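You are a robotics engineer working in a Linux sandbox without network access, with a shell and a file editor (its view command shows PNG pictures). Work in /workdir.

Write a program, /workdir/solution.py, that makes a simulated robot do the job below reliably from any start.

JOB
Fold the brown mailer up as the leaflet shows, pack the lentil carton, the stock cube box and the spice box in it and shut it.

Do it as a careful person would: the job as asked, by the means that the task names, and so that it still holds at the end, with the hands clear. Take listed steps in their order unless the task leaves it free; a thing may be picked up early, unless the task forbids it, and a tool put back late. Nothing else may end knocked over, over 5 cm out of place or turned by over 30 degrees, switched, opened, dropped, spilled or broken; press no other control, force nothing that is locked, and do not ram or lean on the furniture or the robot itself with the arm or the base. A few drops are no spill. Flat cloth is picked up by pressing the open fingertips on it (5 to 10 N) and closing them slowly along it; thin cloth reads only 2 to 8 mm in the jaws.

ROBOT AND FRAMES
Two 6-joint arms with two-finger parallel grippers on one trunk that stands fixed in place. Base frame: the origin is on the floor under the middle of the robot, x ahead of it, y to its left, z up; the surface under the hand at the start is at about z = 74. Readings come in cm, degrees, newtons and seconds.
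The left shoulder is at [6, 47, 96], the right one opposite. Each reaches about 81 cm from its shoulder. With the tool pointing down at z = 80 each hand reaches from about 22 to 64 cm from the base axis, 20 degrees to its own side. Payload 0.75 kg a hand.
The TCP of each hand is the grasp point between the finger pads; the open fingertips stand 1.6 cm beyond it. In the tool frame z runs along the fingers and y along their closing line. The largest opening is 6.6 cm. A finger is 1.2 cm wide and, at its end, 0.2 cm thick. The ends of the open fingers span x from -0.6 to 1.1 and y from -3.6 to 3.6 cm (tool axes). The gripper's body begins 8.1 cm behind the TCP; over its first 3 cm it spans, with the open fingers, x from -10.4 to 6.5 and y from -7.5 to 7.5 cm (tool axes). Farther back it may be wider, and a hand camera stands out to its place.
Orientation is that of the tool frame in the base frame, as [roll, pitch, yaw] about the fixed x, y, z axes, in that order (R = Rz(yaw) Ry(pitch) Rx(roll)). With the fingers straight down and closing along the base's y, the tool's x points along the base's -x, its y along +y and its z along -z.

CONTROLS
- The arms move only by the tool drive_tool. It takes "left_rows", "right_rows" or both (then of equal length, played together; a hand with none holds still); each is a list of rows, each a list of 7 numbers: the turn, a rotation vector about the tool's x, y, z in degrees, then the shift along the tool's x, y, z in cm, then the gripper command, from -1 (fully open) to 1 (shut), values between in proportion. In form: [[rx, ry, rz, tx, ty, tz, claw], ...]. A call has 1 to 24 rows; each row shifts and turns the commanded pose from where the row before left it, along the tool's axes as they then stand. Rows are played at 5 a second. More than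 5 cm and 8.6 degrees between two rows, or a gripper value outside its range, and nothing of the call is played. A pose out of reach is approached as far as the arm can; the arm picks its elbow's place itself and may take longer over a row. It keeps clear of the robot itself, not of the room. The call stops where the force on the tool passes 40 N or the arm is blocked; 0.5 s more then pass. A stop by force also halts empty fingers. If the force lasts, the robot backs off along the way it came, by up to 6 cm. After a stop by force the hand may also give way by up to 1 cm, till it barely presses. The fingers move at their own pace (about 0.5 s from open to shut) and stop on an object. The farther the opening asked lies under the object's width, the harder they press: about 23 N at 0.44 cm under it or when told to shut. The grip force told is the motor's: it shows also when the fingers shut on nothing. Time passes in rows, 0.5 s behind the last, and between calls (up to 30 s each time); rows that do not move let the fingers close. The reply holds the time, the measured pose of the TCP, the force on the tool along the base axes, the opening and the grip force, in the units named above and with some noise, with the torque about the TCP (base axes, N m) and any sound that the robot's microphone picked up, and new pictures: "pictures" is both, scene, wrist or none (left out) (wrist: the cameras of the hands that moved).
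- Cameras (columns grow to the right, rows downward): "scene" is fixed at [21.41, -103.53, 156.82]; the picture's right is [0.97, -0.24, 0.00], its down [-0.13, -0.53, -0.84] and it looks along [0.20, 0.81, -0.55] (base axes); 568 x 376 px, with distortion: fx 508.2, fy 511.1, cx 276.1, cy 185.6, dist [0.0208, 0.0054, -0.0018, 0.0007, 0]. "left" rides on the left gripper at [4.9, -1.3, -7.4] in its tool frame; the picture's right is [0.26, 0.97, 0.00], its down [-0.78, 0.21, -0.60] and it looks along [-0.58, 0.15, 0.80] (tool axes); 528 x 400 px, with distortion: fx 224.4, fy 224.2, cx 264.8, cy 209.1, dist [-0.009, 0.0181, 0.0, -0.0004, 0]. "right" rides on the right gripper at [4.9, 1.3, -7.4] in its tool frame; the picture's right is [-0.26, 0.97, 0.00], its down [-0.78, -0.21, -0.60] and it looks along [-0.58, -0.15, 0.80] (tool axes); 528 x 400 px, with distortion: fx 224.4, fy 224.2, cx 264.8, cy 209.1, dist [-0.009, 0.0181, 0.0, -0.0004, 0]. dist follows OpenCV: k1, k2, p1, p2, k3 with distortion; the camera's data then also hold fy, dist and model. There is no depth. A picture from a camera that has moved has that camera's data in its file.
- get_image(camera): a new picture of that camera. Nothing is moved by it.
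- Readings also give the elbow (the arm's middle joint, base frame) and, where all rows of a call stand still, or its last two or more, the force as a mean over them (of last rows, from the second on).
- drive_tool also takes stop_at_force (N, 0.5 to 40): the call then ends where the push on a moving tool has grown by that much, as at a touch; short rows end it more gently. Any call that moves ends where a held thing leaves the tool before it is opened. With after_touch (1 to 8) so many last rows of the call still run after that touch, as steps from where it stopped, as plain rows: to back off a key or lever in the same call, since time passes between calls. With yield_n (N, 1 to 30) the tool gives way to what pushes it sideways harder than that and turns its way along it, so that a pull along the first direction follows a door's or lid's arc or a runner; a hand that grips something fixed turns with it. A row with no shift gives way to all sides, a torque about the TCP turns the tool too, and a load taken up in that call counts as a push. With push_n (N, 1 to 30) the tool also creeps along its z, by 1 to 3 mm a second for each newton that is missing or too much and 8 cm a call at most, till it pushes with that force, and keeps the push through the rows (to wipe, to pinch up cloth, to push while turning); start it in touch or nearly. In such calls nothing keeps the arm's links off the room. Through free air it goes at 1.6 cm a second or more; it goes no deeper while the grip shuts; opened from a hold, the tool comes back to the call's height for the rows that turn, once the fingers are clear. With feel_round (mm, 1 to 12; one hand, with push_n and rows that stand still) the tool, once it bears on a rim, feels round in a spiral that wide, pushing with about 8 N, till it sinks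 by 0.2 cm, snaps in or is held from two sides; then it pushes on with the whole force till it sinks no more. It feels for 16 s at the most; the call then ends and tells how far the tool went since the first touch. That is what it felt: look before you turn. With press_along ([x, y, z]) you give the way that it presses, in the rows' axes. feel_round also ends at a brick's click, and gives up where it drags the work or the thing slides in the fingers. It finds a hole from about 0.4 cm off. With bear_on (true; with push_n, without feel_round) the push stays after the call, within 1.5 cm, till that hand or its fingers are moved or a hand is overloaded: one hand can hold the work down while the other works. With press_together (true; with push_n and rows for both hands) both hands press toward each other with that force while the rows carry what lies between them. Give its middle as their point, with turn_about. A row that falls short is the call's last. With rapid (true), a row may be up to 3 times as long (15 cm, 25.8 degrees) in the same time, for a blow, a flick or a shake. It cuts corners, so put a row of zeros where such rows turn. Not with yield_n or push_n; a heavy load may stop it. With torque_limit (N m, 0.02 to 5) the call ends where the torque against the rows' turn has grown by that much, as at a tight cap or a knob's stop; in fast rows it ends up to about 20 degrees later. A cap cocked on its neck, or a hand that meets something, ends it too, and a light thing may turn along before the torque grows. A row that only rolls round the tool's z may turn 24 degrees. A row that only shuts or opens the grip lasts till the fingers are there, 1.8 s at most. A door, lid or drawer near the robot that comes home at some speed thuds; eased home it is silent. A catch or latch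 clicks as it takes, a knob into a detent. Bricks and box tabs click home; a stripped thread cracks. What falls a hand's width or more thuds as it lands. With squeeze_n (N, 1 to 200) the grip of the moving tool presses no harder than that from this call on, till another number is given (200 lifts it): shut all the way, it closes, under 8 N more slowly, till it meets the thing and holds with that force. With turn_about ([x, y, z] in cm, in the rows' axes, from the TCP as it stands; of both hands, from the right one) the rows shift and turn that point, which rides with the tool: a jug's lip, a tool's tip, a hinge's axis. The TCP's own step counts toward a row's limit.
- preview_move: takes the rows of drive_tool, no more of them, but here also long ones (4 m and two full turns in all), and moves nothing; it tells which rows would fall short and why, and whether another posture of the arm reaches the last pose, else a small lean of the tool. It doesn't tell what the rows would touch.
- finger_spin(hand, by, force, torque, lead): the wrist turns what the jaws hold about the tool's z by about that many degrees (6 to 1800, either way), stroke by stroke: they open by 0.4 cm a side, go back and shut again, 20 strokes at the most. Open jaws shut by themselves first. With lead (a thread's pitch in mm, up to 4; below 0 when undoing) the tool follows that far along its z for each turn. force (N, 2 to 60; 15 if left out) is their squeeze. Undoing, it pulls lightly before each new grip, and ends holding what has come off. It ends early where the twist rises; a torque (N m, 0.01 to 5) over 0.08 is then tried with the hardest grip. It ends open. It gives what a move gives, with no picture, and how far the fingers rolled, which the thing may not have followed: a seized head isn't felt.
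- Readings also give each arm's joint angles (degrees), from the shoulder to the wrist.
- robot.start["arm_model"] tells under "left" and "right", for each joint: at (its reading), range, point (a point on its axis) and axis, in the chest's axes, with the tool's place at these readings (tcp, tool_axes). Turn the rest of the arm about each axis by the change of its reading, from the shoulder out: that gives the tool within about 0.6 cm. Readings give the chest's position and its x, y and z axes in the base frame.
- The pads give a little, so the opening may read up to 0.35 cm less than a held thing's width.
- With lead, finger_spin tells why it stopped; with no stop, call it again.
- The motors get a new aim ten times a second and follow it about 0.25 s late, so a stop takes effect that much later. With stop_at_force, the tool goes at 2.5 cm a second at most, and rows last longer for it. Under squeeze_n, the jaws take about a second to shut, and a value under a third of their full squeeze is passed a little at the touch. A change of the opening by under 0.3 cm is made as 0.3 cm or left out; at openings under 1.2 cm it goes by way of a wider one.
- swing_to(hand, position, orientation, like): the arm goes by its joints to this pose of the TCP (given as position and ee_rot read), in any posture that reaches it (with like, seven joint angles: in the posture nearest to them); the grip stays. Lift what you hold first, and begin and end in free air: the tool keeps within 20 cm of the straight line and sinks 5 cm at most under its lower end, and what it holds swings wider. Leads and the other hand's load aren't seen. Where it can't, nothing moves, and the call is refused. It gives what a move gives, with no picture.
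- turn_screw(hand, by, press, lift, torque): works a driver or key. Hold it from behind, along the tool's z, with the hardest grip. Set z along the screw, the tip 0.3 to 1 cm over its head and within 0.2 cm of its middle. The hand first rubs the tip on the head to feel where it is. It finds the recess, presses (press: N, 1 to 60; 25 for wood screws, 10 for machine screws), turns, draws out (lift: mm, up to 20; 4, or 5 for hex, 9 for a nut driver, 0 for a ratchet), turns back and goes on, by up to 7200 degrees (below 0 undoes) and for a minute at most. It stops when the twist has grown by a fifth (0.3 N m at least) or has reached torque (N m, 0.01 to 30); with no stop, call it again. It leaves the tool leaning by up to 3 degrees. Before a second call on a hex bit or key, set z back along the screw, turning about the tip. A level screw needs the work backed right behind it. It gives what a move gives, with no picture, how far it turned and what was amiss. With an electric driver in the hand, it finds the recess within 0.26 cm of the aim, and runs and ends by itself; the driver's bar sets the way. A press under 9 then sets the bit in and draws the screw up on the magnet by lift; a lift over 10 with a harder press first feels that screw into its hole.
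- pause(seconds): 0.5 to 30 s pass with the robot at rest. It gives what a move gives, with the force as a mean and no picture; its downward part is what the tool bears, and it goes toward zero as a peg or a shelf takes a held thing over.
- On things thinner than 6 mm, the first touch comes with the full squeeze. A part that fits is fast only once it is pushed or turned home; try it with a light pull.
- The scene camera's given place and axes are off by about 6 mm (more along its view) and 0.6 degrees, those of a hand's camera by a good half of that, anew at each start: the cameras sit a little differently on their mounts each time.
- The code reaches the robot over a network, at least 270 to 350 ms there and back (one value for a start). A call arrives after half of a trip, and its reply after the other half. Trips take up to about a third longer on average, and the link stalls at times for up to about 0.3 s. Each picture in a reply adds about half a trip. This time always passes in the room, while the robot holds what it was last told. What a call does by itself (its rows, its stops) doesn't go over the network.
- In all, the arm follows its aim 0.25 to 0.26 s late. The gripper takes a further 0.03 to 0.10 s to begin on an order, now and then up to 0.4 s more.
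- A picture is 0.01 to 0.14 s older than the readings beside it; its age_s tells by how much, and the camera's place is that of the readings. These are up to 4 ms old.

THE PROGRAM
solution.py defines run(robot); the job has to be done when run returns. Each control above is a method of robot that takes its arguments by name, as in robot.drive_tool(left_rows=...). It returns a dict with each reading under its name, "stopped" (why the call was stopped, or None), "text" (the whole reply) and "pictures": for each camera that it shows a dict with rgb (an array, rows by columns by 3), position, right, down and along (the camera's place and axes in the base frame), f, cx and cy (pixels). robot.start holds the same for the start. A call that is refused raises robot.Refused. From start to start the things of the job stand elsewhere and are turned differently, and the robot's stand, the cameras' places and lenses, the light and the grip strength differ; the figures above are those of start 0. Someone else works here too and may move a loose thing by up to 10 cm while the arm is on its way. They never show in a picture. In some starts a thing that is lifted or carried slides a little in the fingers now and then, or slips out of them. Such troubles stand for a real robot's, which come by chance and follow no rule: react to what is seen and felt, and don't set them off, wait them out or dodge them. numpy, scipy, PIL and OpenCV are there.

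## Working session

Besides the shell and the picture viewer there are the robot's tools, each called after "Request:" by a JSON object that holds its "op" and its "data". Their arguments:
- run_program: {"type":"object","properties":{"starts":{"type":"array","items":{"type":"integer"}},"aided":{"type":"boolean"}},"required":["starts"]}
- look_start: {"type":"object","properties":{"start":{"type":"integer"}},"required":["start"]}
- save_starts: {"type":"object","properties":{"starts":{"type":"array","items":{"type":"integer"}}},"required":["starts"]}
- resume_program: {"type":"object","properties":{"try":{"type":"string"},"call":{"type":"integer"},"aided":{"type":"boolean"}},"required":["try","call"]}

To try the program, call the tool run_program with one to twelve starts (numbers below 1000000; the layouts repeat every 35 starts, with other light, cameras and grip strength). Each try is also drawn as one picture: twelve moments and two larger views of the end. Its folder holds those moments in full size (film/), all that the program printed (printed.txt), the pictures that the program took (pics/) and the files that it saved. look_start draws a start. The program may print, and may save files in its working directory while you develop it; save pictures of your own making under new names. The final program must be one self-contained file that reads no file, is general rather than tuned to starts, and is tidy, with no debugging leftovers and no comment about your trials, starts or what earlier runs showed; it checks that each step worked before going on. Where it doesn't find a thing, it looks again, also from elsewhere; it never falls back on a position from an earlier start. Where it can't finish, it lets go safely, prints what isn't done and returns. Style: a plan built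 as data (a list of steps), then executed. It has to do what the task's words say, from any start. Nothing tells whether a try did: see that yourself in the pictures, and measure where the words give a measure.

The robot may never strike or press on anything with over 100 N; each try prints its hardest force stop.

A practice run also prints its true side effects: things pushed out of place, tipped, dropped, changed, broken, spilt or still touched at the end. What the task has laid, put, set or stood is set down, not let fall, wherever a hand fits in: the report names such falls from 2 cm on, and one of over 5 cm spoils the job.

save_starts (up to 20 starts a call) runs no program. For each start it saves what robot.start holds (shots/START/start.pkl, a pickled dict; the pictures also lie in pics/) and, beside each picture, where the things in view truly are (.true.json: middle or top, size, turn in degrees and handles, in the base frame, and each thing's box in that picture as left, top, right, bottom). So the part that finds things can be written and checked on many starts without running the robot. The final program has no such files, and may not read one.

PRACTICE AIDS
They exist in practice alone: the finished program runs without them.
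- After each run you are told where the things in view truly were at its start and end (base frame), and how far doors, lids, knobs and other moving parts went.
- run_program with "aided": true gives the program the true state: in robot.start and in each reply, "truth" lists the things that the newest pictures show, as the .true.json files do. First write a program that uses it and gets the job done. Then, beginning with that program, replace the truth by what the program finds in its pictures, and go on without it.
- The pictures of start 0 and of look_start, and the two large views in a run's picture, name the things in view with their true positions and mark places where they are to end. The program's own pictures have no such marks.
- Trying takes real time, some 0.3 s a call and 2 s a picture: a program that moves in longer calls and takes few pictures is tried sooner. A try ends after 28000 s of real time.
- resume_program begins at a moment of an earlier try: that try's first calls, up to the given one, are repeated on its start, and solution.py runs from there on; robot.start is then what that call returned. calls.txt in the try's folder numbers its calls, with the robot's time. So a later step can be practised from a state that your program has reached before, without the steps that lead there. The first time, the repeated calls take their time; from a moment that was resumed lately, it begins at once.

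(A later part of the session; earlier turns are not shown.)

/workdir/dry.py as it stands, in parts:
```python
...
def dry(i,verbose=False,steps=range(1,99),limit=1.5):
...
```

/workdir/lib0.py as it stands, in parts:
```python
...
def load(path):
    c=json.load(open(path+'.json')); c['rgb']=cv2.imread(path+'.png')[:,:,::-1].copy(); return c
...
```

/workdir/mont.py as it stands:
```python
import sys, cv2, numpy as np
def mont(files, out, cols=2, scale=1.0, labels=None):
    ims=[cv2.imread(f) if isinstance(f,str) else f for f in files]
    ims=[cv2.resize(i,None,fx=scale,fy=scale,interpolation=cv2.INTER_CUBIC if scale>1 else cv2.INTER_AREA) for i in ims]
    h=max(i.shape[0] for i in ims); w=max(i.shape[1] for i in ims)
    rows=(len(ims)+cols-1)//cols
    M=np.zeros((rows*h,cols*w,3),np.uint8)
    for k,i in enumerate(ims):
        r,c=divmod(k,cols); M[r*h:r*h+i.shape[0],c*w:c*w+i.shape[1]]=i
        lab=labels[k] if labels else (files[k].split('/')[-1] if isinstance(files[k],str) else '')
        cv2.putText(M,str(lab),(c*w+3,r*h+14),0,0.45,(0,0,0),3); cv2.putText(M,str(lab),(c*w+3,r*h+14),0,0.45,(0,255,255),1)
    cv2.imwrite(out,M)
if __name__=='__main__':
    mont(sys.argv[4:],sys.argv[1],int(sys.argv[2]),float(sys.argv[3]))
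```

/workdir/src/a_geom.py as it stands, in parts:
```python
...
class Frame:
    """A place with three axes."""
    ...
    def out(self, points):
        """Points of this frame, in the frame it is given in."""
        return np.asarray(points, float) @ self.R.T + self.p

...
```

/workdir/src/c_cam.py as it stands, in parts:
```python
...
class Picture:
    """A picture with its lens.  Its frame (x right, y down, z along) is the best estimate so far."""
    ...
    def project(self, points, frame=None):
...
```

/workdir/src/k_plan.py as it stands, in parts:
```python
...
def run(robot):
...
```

View /workdir/runs/065_start14/film.png

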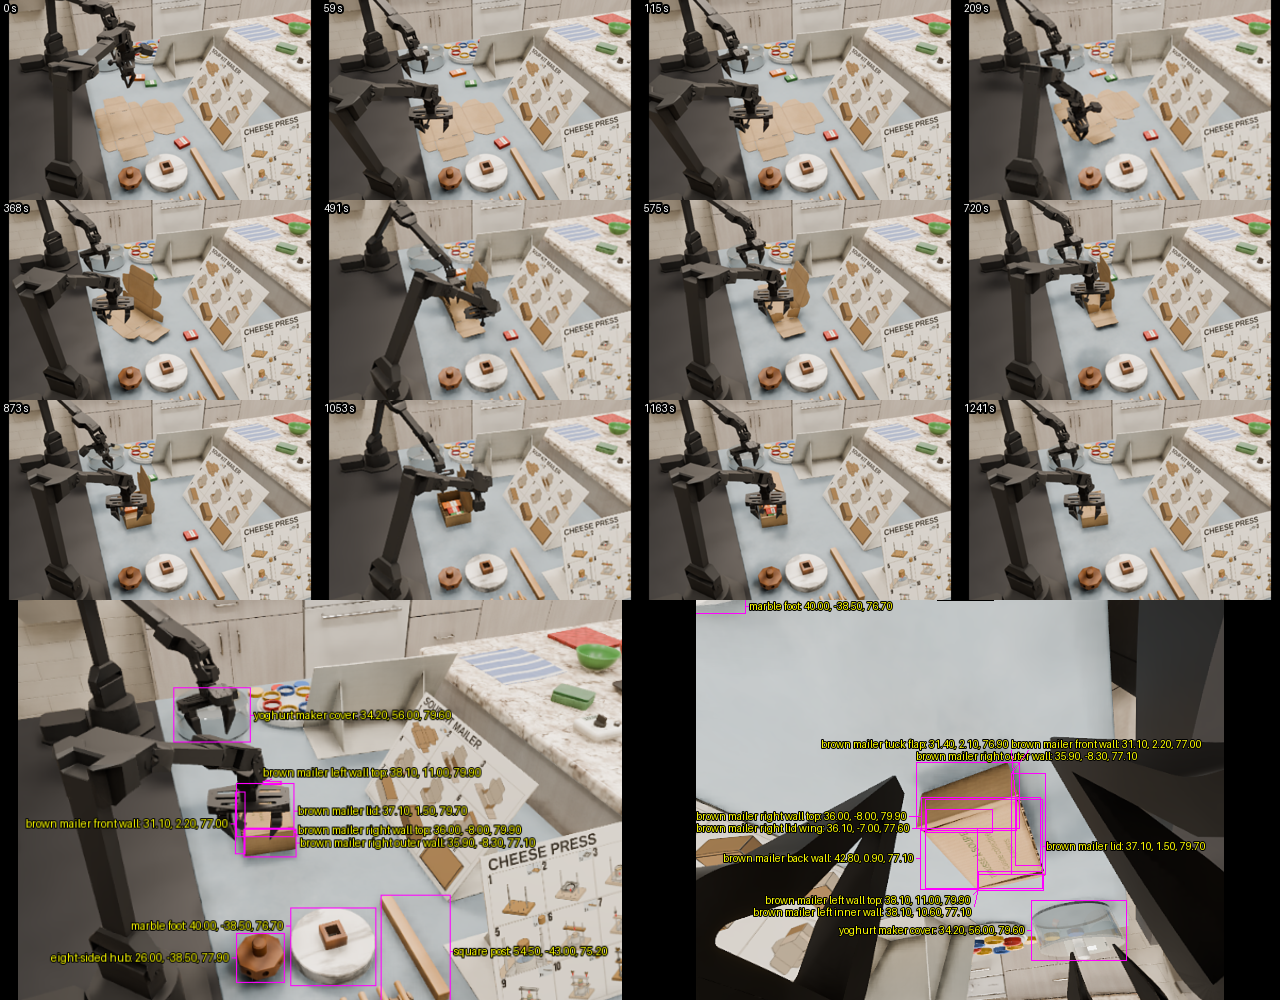

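```bash
cd /workdir && for s in 0 14; do sed -n '/^22 /,$p' runs/065_start$s/dev.txt | cut -c1-170; done; sed -n '/^25 /,$p' runs/065_start5/dev.txt | cut -c1-200
```

```text
22 make room between them #516
  try
  lenti r [38.5  4.6] 1 s0.49 in [0.5 3.3] 0 err [-0.  -0.1] -0
  stock r [38.4 -2.4] 1 s0.58 in [ 0.2 -3.7] 0 err [-0.  -0.1] 0
  inside q[0.96] err [-0.1 -0.2] 0.3 le 0.8..5.8 st -5.9..-1.4
  lenti r [38.5  6.7] -1 s0.57 in [0.3 4.2] -1 err [0. 0.] -1
  stock r [38.4 -3.9] 0 s0.57 in [ 0.2 -6.4] -0 err [-0.1 -0.1] 0
  inside q[0.98] err [-0.1 -0.2] 0.1 le 1.6..6.8 st -8.7..-4.1
23 pack the spice box #538
  try
  spice s [ 58.7 -22.5] 1 s0.70 err [0. 0.] 2
  spice r [ 58.6 -22.6] 1 s0.61 err [-0.1 -0.1] 1
  spice r [ 58.6 -22.6] 1 s0.60 err [-0.1 -0.1] 1
  spice r [38.6  1.1] 1 s0.61 in [ 0.4 -1.3] 0 err [-0.  -0.1] 0
  inside q[0.96] err [-0.2 -0.1] 0.3 sp -3.5..1.0
24 make room for the wings #556
  try
  lenti r [38.6  6.6] 2 s0.55 in [0.4 4.1] 1 err [-0.  0.] 0
  stock r [38.8 -3.7] 0 s0.63 in [ 0.5 -6.2] -1 err [-0.1 -0.2] -1
  spice r [38.7  1.3] 4 s0.62 in [ 0.5 -1.1] 3 err [-0.  -0.1] 4
  inside q[0.97] err [-0.2 -0.2] -0.0 le 1.5..6.7 st -8.4..-3.9 sp -3.5..1.3
  try
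  lenti r [38.7  6.8] -1 s0.50 in [0.5 4.1] -2 err [0.  0.1] -1
  stock r [39.1 -2.7] 0 s0.57 in [ 0.8 -5.4] -1 err [-0.1 -0.3] 0
  spice r [38.8  2. ] -0 s0.56 in [ 0.5 -0.7] -1 err [-0.1 -0.1] -0
  inside q[0.96] err [-0.2 -0.2] -0.0 le 1.5..6.8 st -7.7..-3.1 sp -3.0..1.6
  try
  lenti r [38.8  7.2] -1 s0.53 in [0.5 4.4] -2 err [-0.1  0. ] -1
  stock r [39.4 -2.3] -1 s0.58 in [ 0.9 -5.1] -2 err [-0.  -0.2] -1
  spice r [39.   2.3] -1 s0.57 in [ 0.6 -0.5] -2 err [-0.1 -0.1] -1
  inside q[0.98] err [-0.2 -0.1] 0.1 le 1.7..7.0 st -7.5..-2.7 sp -2.8..1.9
25 crease the tuck flap #615
  try
  look [38.3  3. ] 0.8 q[0.77] err [-0.1 -0.1] 0.4 lid=1/1 flap=60/59 Li=90/85
26 fold the left wing in #633
  try
  look [38.4  3. ] 0.8 q[0.75] err [-0.  -0.1] 0.3 Li=90/85 Lw=89/92
27 fold the right wing in #654
  try
  look [37.1  2.3] -7.2 q[0.75] err [-0.1 -0.1] -0.0 Rw=19/19
  try
  look [37.2  2.4] -7.0 q[0.77] err [-0. -0.] 0.2 Rw=90/93
28 shut the lid #688
  try
  FAILED: the right hand cannot reach [33.3  2.1 82. ]
   [fail] [0. 0.] -0.2 t0 lid=5 flap=114 Lt=94 Li=85 | l [-9.6 20.  15. ] e[-0.   0.1 -0. ] w6.55 F[-0. -0.  0.] r [ 5.5 -0.8 16. ] e[ 0.5 -0.1  0.3] w5.11 F[-8. -4.  7.]
  look [37.3  2.3] -7.2 q[0.71] err [ 0.1 -0. ] -0.1 lid=2/2 flap=85/68
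  try
  FAILED: the right hand cannot reach [33.4  2.1 82. ]
   [fail] [-0.1  0. ] 0.1 t0 flap=114 Lt=94 Li=85 | l [-9.8 20.1 14.8] e[-0.1  0.1 -0.2] w6.55 F[0. 1. 2.] r [ 4.1 -0.7 15.5] e[ 0.  0. -0.] w5.03 F[-6. -3.  4.]
  look [37.3  2.3] -7.2 q[0.73] err [ 0.1 -0. ] -0.1 lid=2/2 flap=87/68
  try
  FAILED: the right hand cannot reach [33.4  2.1 82. ]
   [fail] [ 0.  -0.1] 0.1 t0 flap=118 Lt=94 Li=85 | l [-9.7 19.9 14.9] e[-0.1 -0.  -0.1] w6.55 F[-1.  1.  2.] r [ 4.4 -0.8 15.3] e[ 0.2 -0.  -0.2] w5.0 F[-6. -2.  4.]
  look [37.4  2. ] -7.1 q[0.72] err [ 0.1 -0. ] 0.0 lid=2/2 flap=102/70
FAILED at 28 shut the lid: the right hand cannot reach [33.4  2.1 82. ]
22 make room between them #446
  try
  lenti r [38.7  4.1] 0 s0.66 in [0.4 3.3] -0 err [ 0.  -0.1] -0
  stock r [38.9 -2.8] 0 s0.55 in [ 0.5 -3.6] 0 err [-0.  -0.1] 0
  inside q[0.97] err [-0.1 -0.1] 0.4 le 0.8..5.8 st -5.9..-1.3
  lenti r [38.8  6.1] -0 s0.65 in [0.4 4.4] -0 err [0. 0.] 1
  stock r [38.9 -4.4] -0 s0.55 in [ 0.5 -6.2] -0 err [-0.  -0.1] 0
  inside q[0.95] err [-0.2 -0. ] 0.3 le 1.9..6.9 st -8.4..-3.9
23 pack the spice box #471
  try
  spice s [ 58.3 -22.4] -3 s0.71 err [0.1 0.1] -2
  spice r [ 58.4 -22.4] -0 s0.63 err [0.1 0.1] 0
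  spice r [ 58.4 -22.5] -1 s0.63 err [0.1 0.1] -1
  spice r [38.5  0.6] -0 s0.55 in [ 0.1 -1.1] -0 err [ 0.  -0.1] -0
  inside q[0.97] err [-0.2 -0. ] 0.5 sp -3.4..1.1
24 make room for the wings #491
  try
  lenti r [38.6  6. ] 3 s0.65 in [0.2 4.2] 3 err [-0.   0.1] -0
  stock r [39.5 -3.9] 2 s0.57 in [ 1.1 -5.7] 2 err [ 0.  -0.1] -0
  spice r [38.4  0.9] 4 s0.58 in [ 0.  -0.9] 4 err [-0.1 -0.3] 1
  inside q[0.97] err [-0.2 -0.1] 0.5 le 1.5..6.9 st -8.1..-3.4 sp -3.3..1.5
  try
  lenti r [38.7  6.4] -0 s0.65 in [0.2 4.4] 0 err [0.  0.1] -1
  stock r [39.6 -3.1] 1 s0.50 in [ 1.1 -5.1] 1 err [-0.  -0.2] -0
  spice r [38.5  1.5] 0 s0.52 in [-0.  -0.5] 0 err [0. 0.] -1
  inside q[0.99] err [-0.2 -0.1] 0.4 le 1.9..6.9 st -7.4..-2.8 sp -2.8..1.8
25 crease the tuck flap #524
  try
  look [38.5  2.1] -0.6 q[0.74] err [-0.  -0.1] 0.4 lid=1 flap=60/61
26 fold the left wing in #543
  try
  look [38.5  2.1] -0.7 q[0.73] err [-0.  -0.1] 0.3 Lw=86/93
27 fold the right wing in #559
  try
  look [37.6  1.7] -6.2 q[0.75] err [-0.1 -0.1] -0.1 Rw=42/38
  try
  look [37.8  1.7] -6.2 q[0.81] err [ 0.1 -0.1] -0.1 Lw=87/93 Rw=94/93
28 shut the lid #593
  try
    # 597 STOP stopped in row 16 (right hand): the held thing left the tool;  ['tuck_flap:1577']
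  look [37.8  1.6] -6.3 q[0.84] err [0. 0.] -0.1 lid=87/91 flap=87/88 Lw=87/93
end #609
done
25 crease the tuck flap #542
  try
  look [39.8  2.4] -4.6 q[0.74] err [-0.2 -0.1] 0.3 lid=0 flap=30/60
  try
  look [39.8  2.7] -5.4 q[0.73] err [-0.2 -0.1] 0.1 lid=0/1 flap=21/63 Li=90/84
  try
  FAILED: the flap is not between the fingers
   [fail] [ 0.3 -0.1] -0.1 t0 flap=68 Lt=94 Li=85 | l [-2.8  8.7  6.4] e[ 0.2 -0.1  0.5] w0.0 F[-3.  3. 20.] r [ 4.8 -4.7 20.2] e[ 0.  -0.1 -0. ] w0.0 F[-5. -4.  1.]
  look [39.8  2.6] -5.2 q[0.75] err [-0.1 -0.1] 0.2 lid=0/1 flap=22/68
FAILED at 25 crease the tuck flap: the flap is not between the fingers
```

```bash
cd /workdir && for s in 2 1; do sed -n '/^16 /,/^19 /p' runs/065_start$s/dev.txt | cut -c1-230; done; sed -n '/^17 /,/^20 /p' runs/065_start31/dev.txt | cut -c1-230; for n in $(grep -ho "roll_side:[0-9]*" runs/065_start[12]/dev.txt | cut -d: -f2 | sort -u); do echo $n; sed -n ${n}p solution.py; done; sed -n '/^4 /,/^5 /p' runs/065_start0/dev.txt;  sed -n '/^4 /,/^5 /p' runs/065_start31/dev.txt
```

```text
16 slide the box to the left #324
  try
  look [41.7 10.1] 1.0 q[0.85] err [ 0.  -0.1] -0.2 Lt=100/94
17 roll the right side in #335
  try
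    # 346 STOP stopped in row 4 (right hand): the force on the tool passed it ['roll_side:1470']
  FAILED: stopped in row 4 (right hand): the force on the tool passed its limit at 48 N (the readings are from
   [fail] [0.6 1.6] 1.9 t0 Lt=94 Rfe=92 Rbe=94 Ro=89 Rt=83 | l [-2.7  9.3  5.6] e[0. 0. 0.] w0.0 F[ 0. -1.  1.] r [ 0.8 -9.   6.1] e[0. 0. 0.] w3.47 F[3. 4. 3.]
  look [42.5 13. ] 2.4 q[0.83] err [ 0. -0.] 0.1 Lt=100/94 Ro=51/52 Rt=48/53 Ri=20/15
  try
    # 369 STOP stopped in row 12 (right hand): the force on the tool passed i ['roll_side:1463']
  FAILED: stopped in row 12 (right hand): the force on the tool passed its limit at 40 N (the readings are fro
   [fail] [ 0.2 -0.1] -0.1 t0 Lt=94 Rfe=92 Rbe=94 Ro=70 Rt=84 Ri=24 | l [-2.8  8.7  6.4] e[0. 0. 0.] w0.0 F[-4.  2.  5.] r [-2.4 -8.1  7.7] e[0. 0. 0.] w3.68 F[-1. -3.  6.]
  look [32.4 -7. ] 66.9 q[0.65] err [ 0.1 -0.1] -0.2 F=79/90 Lt=100/94 Rbe=86/93 Ro=19/52 Rt=105/53 Ri=-2/14
  try
  FAILED: a pose was out of reach
   [fail] [-5.6 -1.2] 28.9 t0 F=90 Lt=94 Rfe=92 Ri=14 | l [-3.3  8.8  7.2] e[0. 0. 0.] w0.0 F[ 0.  1. 11.] r [-4.4 -4.8 15.4] e[0. 0. 0.] w6.58 F[ 3.  2. -2.]
  look [ 31.6 -12.8] 97.4 q[0.74] err [ 0.1 -0. ] 0.4 F=80/90 Lfe=84/90 Lt=100/94 Rbe=87/93 Ro=51/51 Rt=44/53 Ri=23/14
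FAILED at 17 roll the right side in: a pose was out of reach
16 slide the box to the left #311
  try
  look [41.7 10.6] 0.4 q[0.84] err [ 0.  -0.1] 0.0 Lt=99/90 Rfe=99/92
17 roll the right side in #322
  try
    # 337 STOP stopped in row 8 (right hand): the held thing left the tool; t ['roll_side:1470']
    # 341 heard: click, click
    # 345 STOP stopped in row 3 (right hand): the force on the tool passed it ['roll_side:1481']
  FAILED: stopped in row 3 (right hand): the force on the tool passed its limit at 40 N (the readings are from
   [fail] [-1.7 -0.2] 0.4 t0 Lt=95 Li=84 Rfe=90 Ro=90 Rt=82 Ri=97 | l [-4.5  7.4  5.3] e[0. 0. 0.] w0.0 F[ 2. -0. -1.] r [ -5.6 -10.2   4.8] e[0. 0. 0.] w2.52 F[-2. -3. -2.]
  look [39.8 10.5] 1.1 q[0.77] err [ 0. -0.] -0.4 Rfe=99/90 Ro=88/90 Rt=102/82 Ri=85/97
18 press the sides home #361
  try
  look [39.9 10.3] 1.2 q[0.79] err [ 0.1 -0.1] -0.2 Lo=90/90 Lt=100/94 Rfe=99/90 Ro=88/90 Rt=102/89 Ri=85/91
19 slide the box between the hands #370
17 roll the right side in #394
  try
    # 412 heard: click, click
  look [41.8 10.5] 0.5 q[0.82] err [ 0.1 -0. ] 0.3 Lt=78/94 Li=110/86 Rfe=76/90 Ro=89/90 Rt=106/81 Ri=80/98
18 press the sides home #425
  try
    # 426 STOP stopped in row 23 (left hand): the force on the tool passed it ['seat_sides:1489']
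  FAILED: stopped in row 23 (left hand): the force on the tool passed its limit at 46 N (the readings are from
   [fail] [-0.1  0. ] -0.3 t0 F=89 Lt=94 Li=86 Rt=94 Ri=86 | l [-2.8  8.7  6.4] e[0. 0. 0.] w0.0 F[-2. -0.  1.] r [-2.8 -8.7  6.4] e[0. 0. 0.] w0.0 F[1. 0. 2.]
  look [41.8 10.5] 0.4 q[0.82] err [0.1 0. ] 0.2 F=84/89 Lo=90/90 Lt=77/94 Li=111/86 Ro=89/90 Rt=107/93 Ri=80/86
19 slide the box between the hands #442
  try
  look [38.5  1.6] -0.6 q[0.84] err [ 0.1 -0. ] 0.4
20 pack the lentil carton #453
1463
    hand.go(lead(-9.4, 7.9, 2.5, 0.5), lead(-8.4, 7.6, 3, 0.5), lead(-7.9, 6.6, 3.7, 0.4),
1470
    hand.go(*[astride(*spot) for spot in ((-5.8, 2.1), (-6.1, 1.5), (-6.5, 1.1), (-6.9, 1), (-7.3, 1), (-7.7, 1.2),
1481
    hand.go(hand.at((-3.5, -16, 11), (90, 35, 90)), hand.at((-3.5, -18, 13), (90, 35, 0)))
4 slide the blank between the hands #111
  try
  look [32.6 -0.1] 4.0 q[0.92] err [-0.  0.] 0.2
  try
  look [32.9  0.5] 7.2 q[0.92] err [-0.  0.] 0.1
  try
  look [33.3  0.8] 9.6 q[0.92] err [-0. -0.] 0.0
  try
  look [33.6  0.9] 10.6 q[0.92] err [-0.   0.1] -0.2
  try
  look [33.7  1.2] 12.4 q[0.92] err [ 0.  -0.1] -0.1
5 lift the right side's edge #169
4 slide the blank between the hands #109
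  try
  look [33.1 -0.3] 5.5 q[0.85] err [0. 0.] 0.2
  try
  look [33.5  0.5] 9.5 q[0.87] err [-0.   0.1] 0.2
  try
  look [33.7  0.8] 10.7 q[0.86] err [0. 0.] 0.2
  try
  look [33.8  1. ] 11.8 q[0.85] err [-0.  0.] 0.0
5 lift the right side's edge #156
```

```bash
cd /workdir && ls runs/065_start1 runs/065_start1/film | head -70 | tr '\n' ' '; sed -n '330,348p' runs/065_start1/calls.txt | cut -c1-260; python3 - <<'EOF'
import subprocess
o=subprocess.run('python3 dry.py 14 v',shell=True,capture_output=True,text=True).stdout
i=o.index('14 16'); j=o.index('14 17'); print(o[i:j])
EOF
python3 view.py 65.1 fail
```

```text
runs/065_start1: calls.txt dev.txt film film.png log.pkl pics printed.txt solution.py state_0.pkl state_1.pkl state_10.pkl state_100.pkl state_11.pkl state_12.pkl state_13.pkl state_14.pkl state_15.pkl state_16.pkl state_17.pkl state_18.pkl state_19.pkl state_2.pkl state_20.pkl state_21.pkl state_22.pkl state_23.pkl state_24.pkl state_25.pkl state_26.pkl state_27.pkl state_28.pkl state_3.pkl state_4.pkl state_5.pkl state_6.pkl state_7.pkl state_8.pkl state_9.pkl  runs/065_start1/film: 00_0s.png 01_60s.png 02_110s.png 03_178s.png 04_328s.png 05_482s.png 06_586s.png 07_739s.png 08_871s.png 09_999s.png 10_1126s.png 11_1202s.png 330 699.8 s drive_tool
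331 702.3 s drive_tool
332 706.9 s drive_tool
333 710.1 s drive_tool
334 715.9 s pause
335 720.1 s drive_tool
336 723.9 s pause
337 726.9 s drive_tool
338 727.9 s drive_tool
339 729.1 s drive_tool
340 730.7 s drive_tool
341 732.5 s drive_tool
342 734.3 s drive_tool
343 735.4 s drive_tool
344 737.6 s drive_tool
345 738.9 s drive_tool
346 739.2 s get_image
347 739.7 s get_image
348 740.1 s get_image
14 16 slide the box to the lef  
    l 20 [  25   23  119   62   38 -116] [-3.   8.8  5.9]
    swing r [ 30  22 106  61  45 -13]
    r 10 [ 27  41 107  91  47 -50] [ -0.  -21.6   2.8]
    r 32 [ 27  32 108  83  47 -39] [ -0.  -21.6   9. ]
    r 16 [ 41  38  99  91  38 -35] [ -3.3 -11.    7.2]
    r 12 [ 43  44  95  95  37 -38] [-3.3 -9.   4.1]
    r 17 [ 61  57  51 -12  66  65] [-3.3 -7.8  2.7]
    r 8 [ 60  55  58 -13  61  66] [-3.3 -9.3  1.7]
    r 2 [ 60  54  59 -13  61  66] [-3.3 -9.5  2. ]
    r 1 [ 60  54  59 -13  61  66] [-3.3 -9.5  2. ]
    r 5 [ 60  55  59 -13  61  66] [-3.3 -9.5  1.3]
    r 5 [ 60  55  59 -13  61  66] [-3.3 -9.5  1.3]
    r 1 [ 60  55  59 -13  61  66] [-3.3 -9.5  1.3]
    r 3 [ 60  54  59 -13  61  66] [-3.3 -9.5  2. ]
    r 1 [ 60  54  59 -13  61  66] [-3.3 -9.5  2. ]
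    r 5 [ 60  55  59 -13  61  66] [-3.3 -9.5  1.3]
    r 5 [ 60  55  59 -13  61  66] [-3.3 -9.5  1.3]
    r 1 [ 60  55  59 -13  61  66] [-3.3 -9.5  1.3]
    r 3 [ 60  54  59 -13  61  66] [-3.3 -9.5  2. ]
    r 1 [ 60  54  59 -13  61  66] [-3.3 -9.5  2. ]
    r 5 [ 60  55  59 -13  61  66] [-3.3 -9.5  1.3]
    r 5 [ 60  55  59 -13  61  66] [-3.3 -9.5  1.3]
    r 1 [ 60  55  59 -13  61  66] [-3.3 -9.5  1.3]
    r 6 [ 60  48  56 -12  69  64] [-3.3 -9.5  8.8]
    r 19 [ 41  23 101  42  40 -78] [ -3.5 -18.   13. ]
    l 15 [   9    6  127   49   52 -114] [-5.  18.8 12.9]
    swing l [ 28   0 122   9  52 -52]
    l 1 [ 28   0 122   9  52 -52] [-7.  18.5 15. ]
    swing r [ 48  16  99   5  56 -30]
    r 1 [ 48  16  99   5  56 -30] [ -7.  -23.5  15. ]

runs/065_start1 3
```

View /workdir/v/a.png

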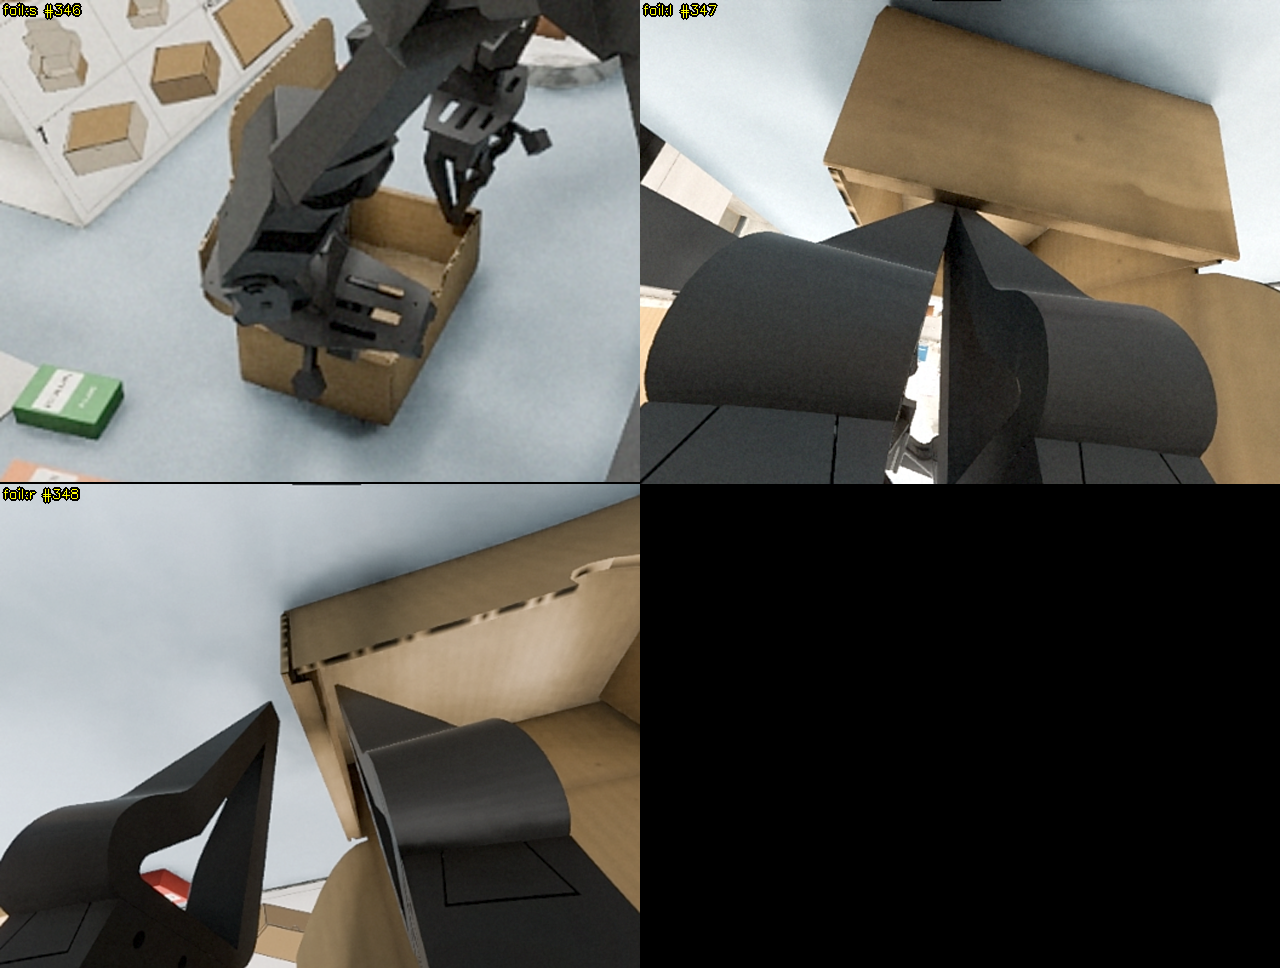

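```bash
cd /workdir && python3 view.py 65.2 '#346-380'
```

```text
runs/065_start2 9
```

View /workdir/v/a.png

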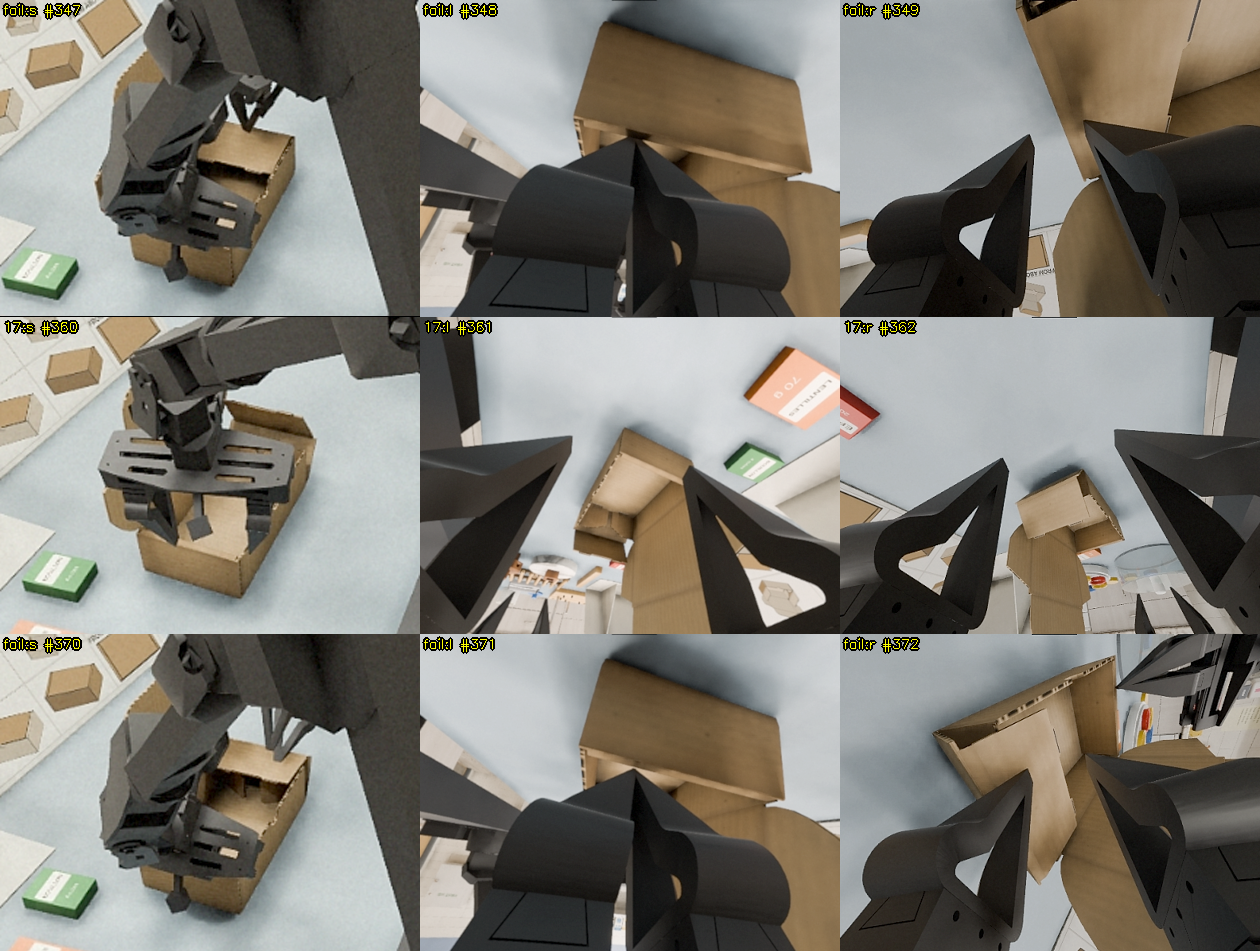

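```bash
cd /workdir && python3 - <<'EOF'
import pickle,cv2,numpy as np
L=pickle.load(open('runs/065_start2/log.pkl','rb'))
ims=[]
for n,box in ((347,None),(349,(250,0,528,200)),(372,(100,10,378,210)),(370,None)):
    l=[l for l in L if l['n']==n][0]; im=cv2.imdecode(l['data']['rgb'],1)[...,::-1]
    print(n,im.shape,{k[13:]:v['now'] for k,v in l['truth'].items() if 'now' in v})
    if box is None:
        from dry import *
        pic=Picture({**l['data'],'rgb':im},Frame(*l['frame'])); c=pic.project(Frame(*l['box']).out((-2,-5,6))).astype(int); box=(c[0]-50,c[1]-36,c[0]+50,c[1]+36)
    im=cv2.resize(np.ascontiguousarray(im[box[1]:box[3],box[0]:box[2]]),(640,460),interpolation=cv2.INTER_CUBIC); ims.append((255*(im/255.)**0.7).astype(np.uint8))
cv2.imwrite('v/a.png',np.vstack([np.hstack(ims[:2]),np.hstack(ims[2:])]))
for l in L:
    if 325<l['n']<336 or 359<l['n']<363: print(l['n'],{k[13:]:v['now'] for k,v in l['truth'].items() if 'now' in v and k[13:] in ('front wall','back wall','lid','right front ear','right back ear')})
EOF
```

```text
347 (376, 568, 3) {'right wall top': 86.6, 'left wall top': 93.8, 'right outer wall': 90.6, 'right inner wall': 15.1, 'left inner wall': 85.5, 'left outer wall': 89.5, 'right front ear': 96.5, 'right back ear': 96.7, 'right lid wing': -1.2, 'left back ear': 89.5, 'front wall': 88.9}
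349 (400, 528, 3) {'right wall top': 82.7, 'left wall top': 93.8, 'right inner wall': 15.6, 'right outer wall': 88.9, 'left inner wall': 85.5, 'left outer wall': 89.5, 'right front ear': 92.5, 'right lid wing': -1.2, 'front wall': 88.9, 'left lid wing': 1.3, 'lid': 0.7, 'back wall': 89.2}
372 (400, 528, 3) {'right inner wall': 24.3, 'left wall top': 94.2, 'right wall top': 83.9, 'right front ear': 92.5, 'left outer wall': 90.3, 'left inner wall': 85.2, 'right outer wall': 70.0, 'right back ear': 93.6, 'right lid wing': -1.2, 'left lid wing': 1.3, 'front wall': 89.8, 'lid': 0.6, 'back wall': 89.8}
370 (376, 568, 3) {'right inner wall': 24.3, 'left wall top': 94.2, 'right wall top': 86.1, 'left outer wall': 90.4, 'left inner wall': 85.2, 'right front ear': 118.7, 'right outer wall': 69.0, 'right back ear': 119.0, 'right lid wing': -1.2, 'left lid wing': 1.3, 'front wall': 89.8}
333 {'right front ear': 92.3, 'right back ear': 93.4}
334 {'right front ear': 92.3, 'right back ear': 93.4}
335 {'right front ear': 92.3, 'right back ear': 93.4}
360 {'front wall': 88.9, 'lid': 0.7, 'right front ear': 92.3}
361 {'front wall': 88.9, 'lid': 0.7, 'right front ear': 92.3}
362 {'front wall': 88.9, 'lid': 0.7}
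```

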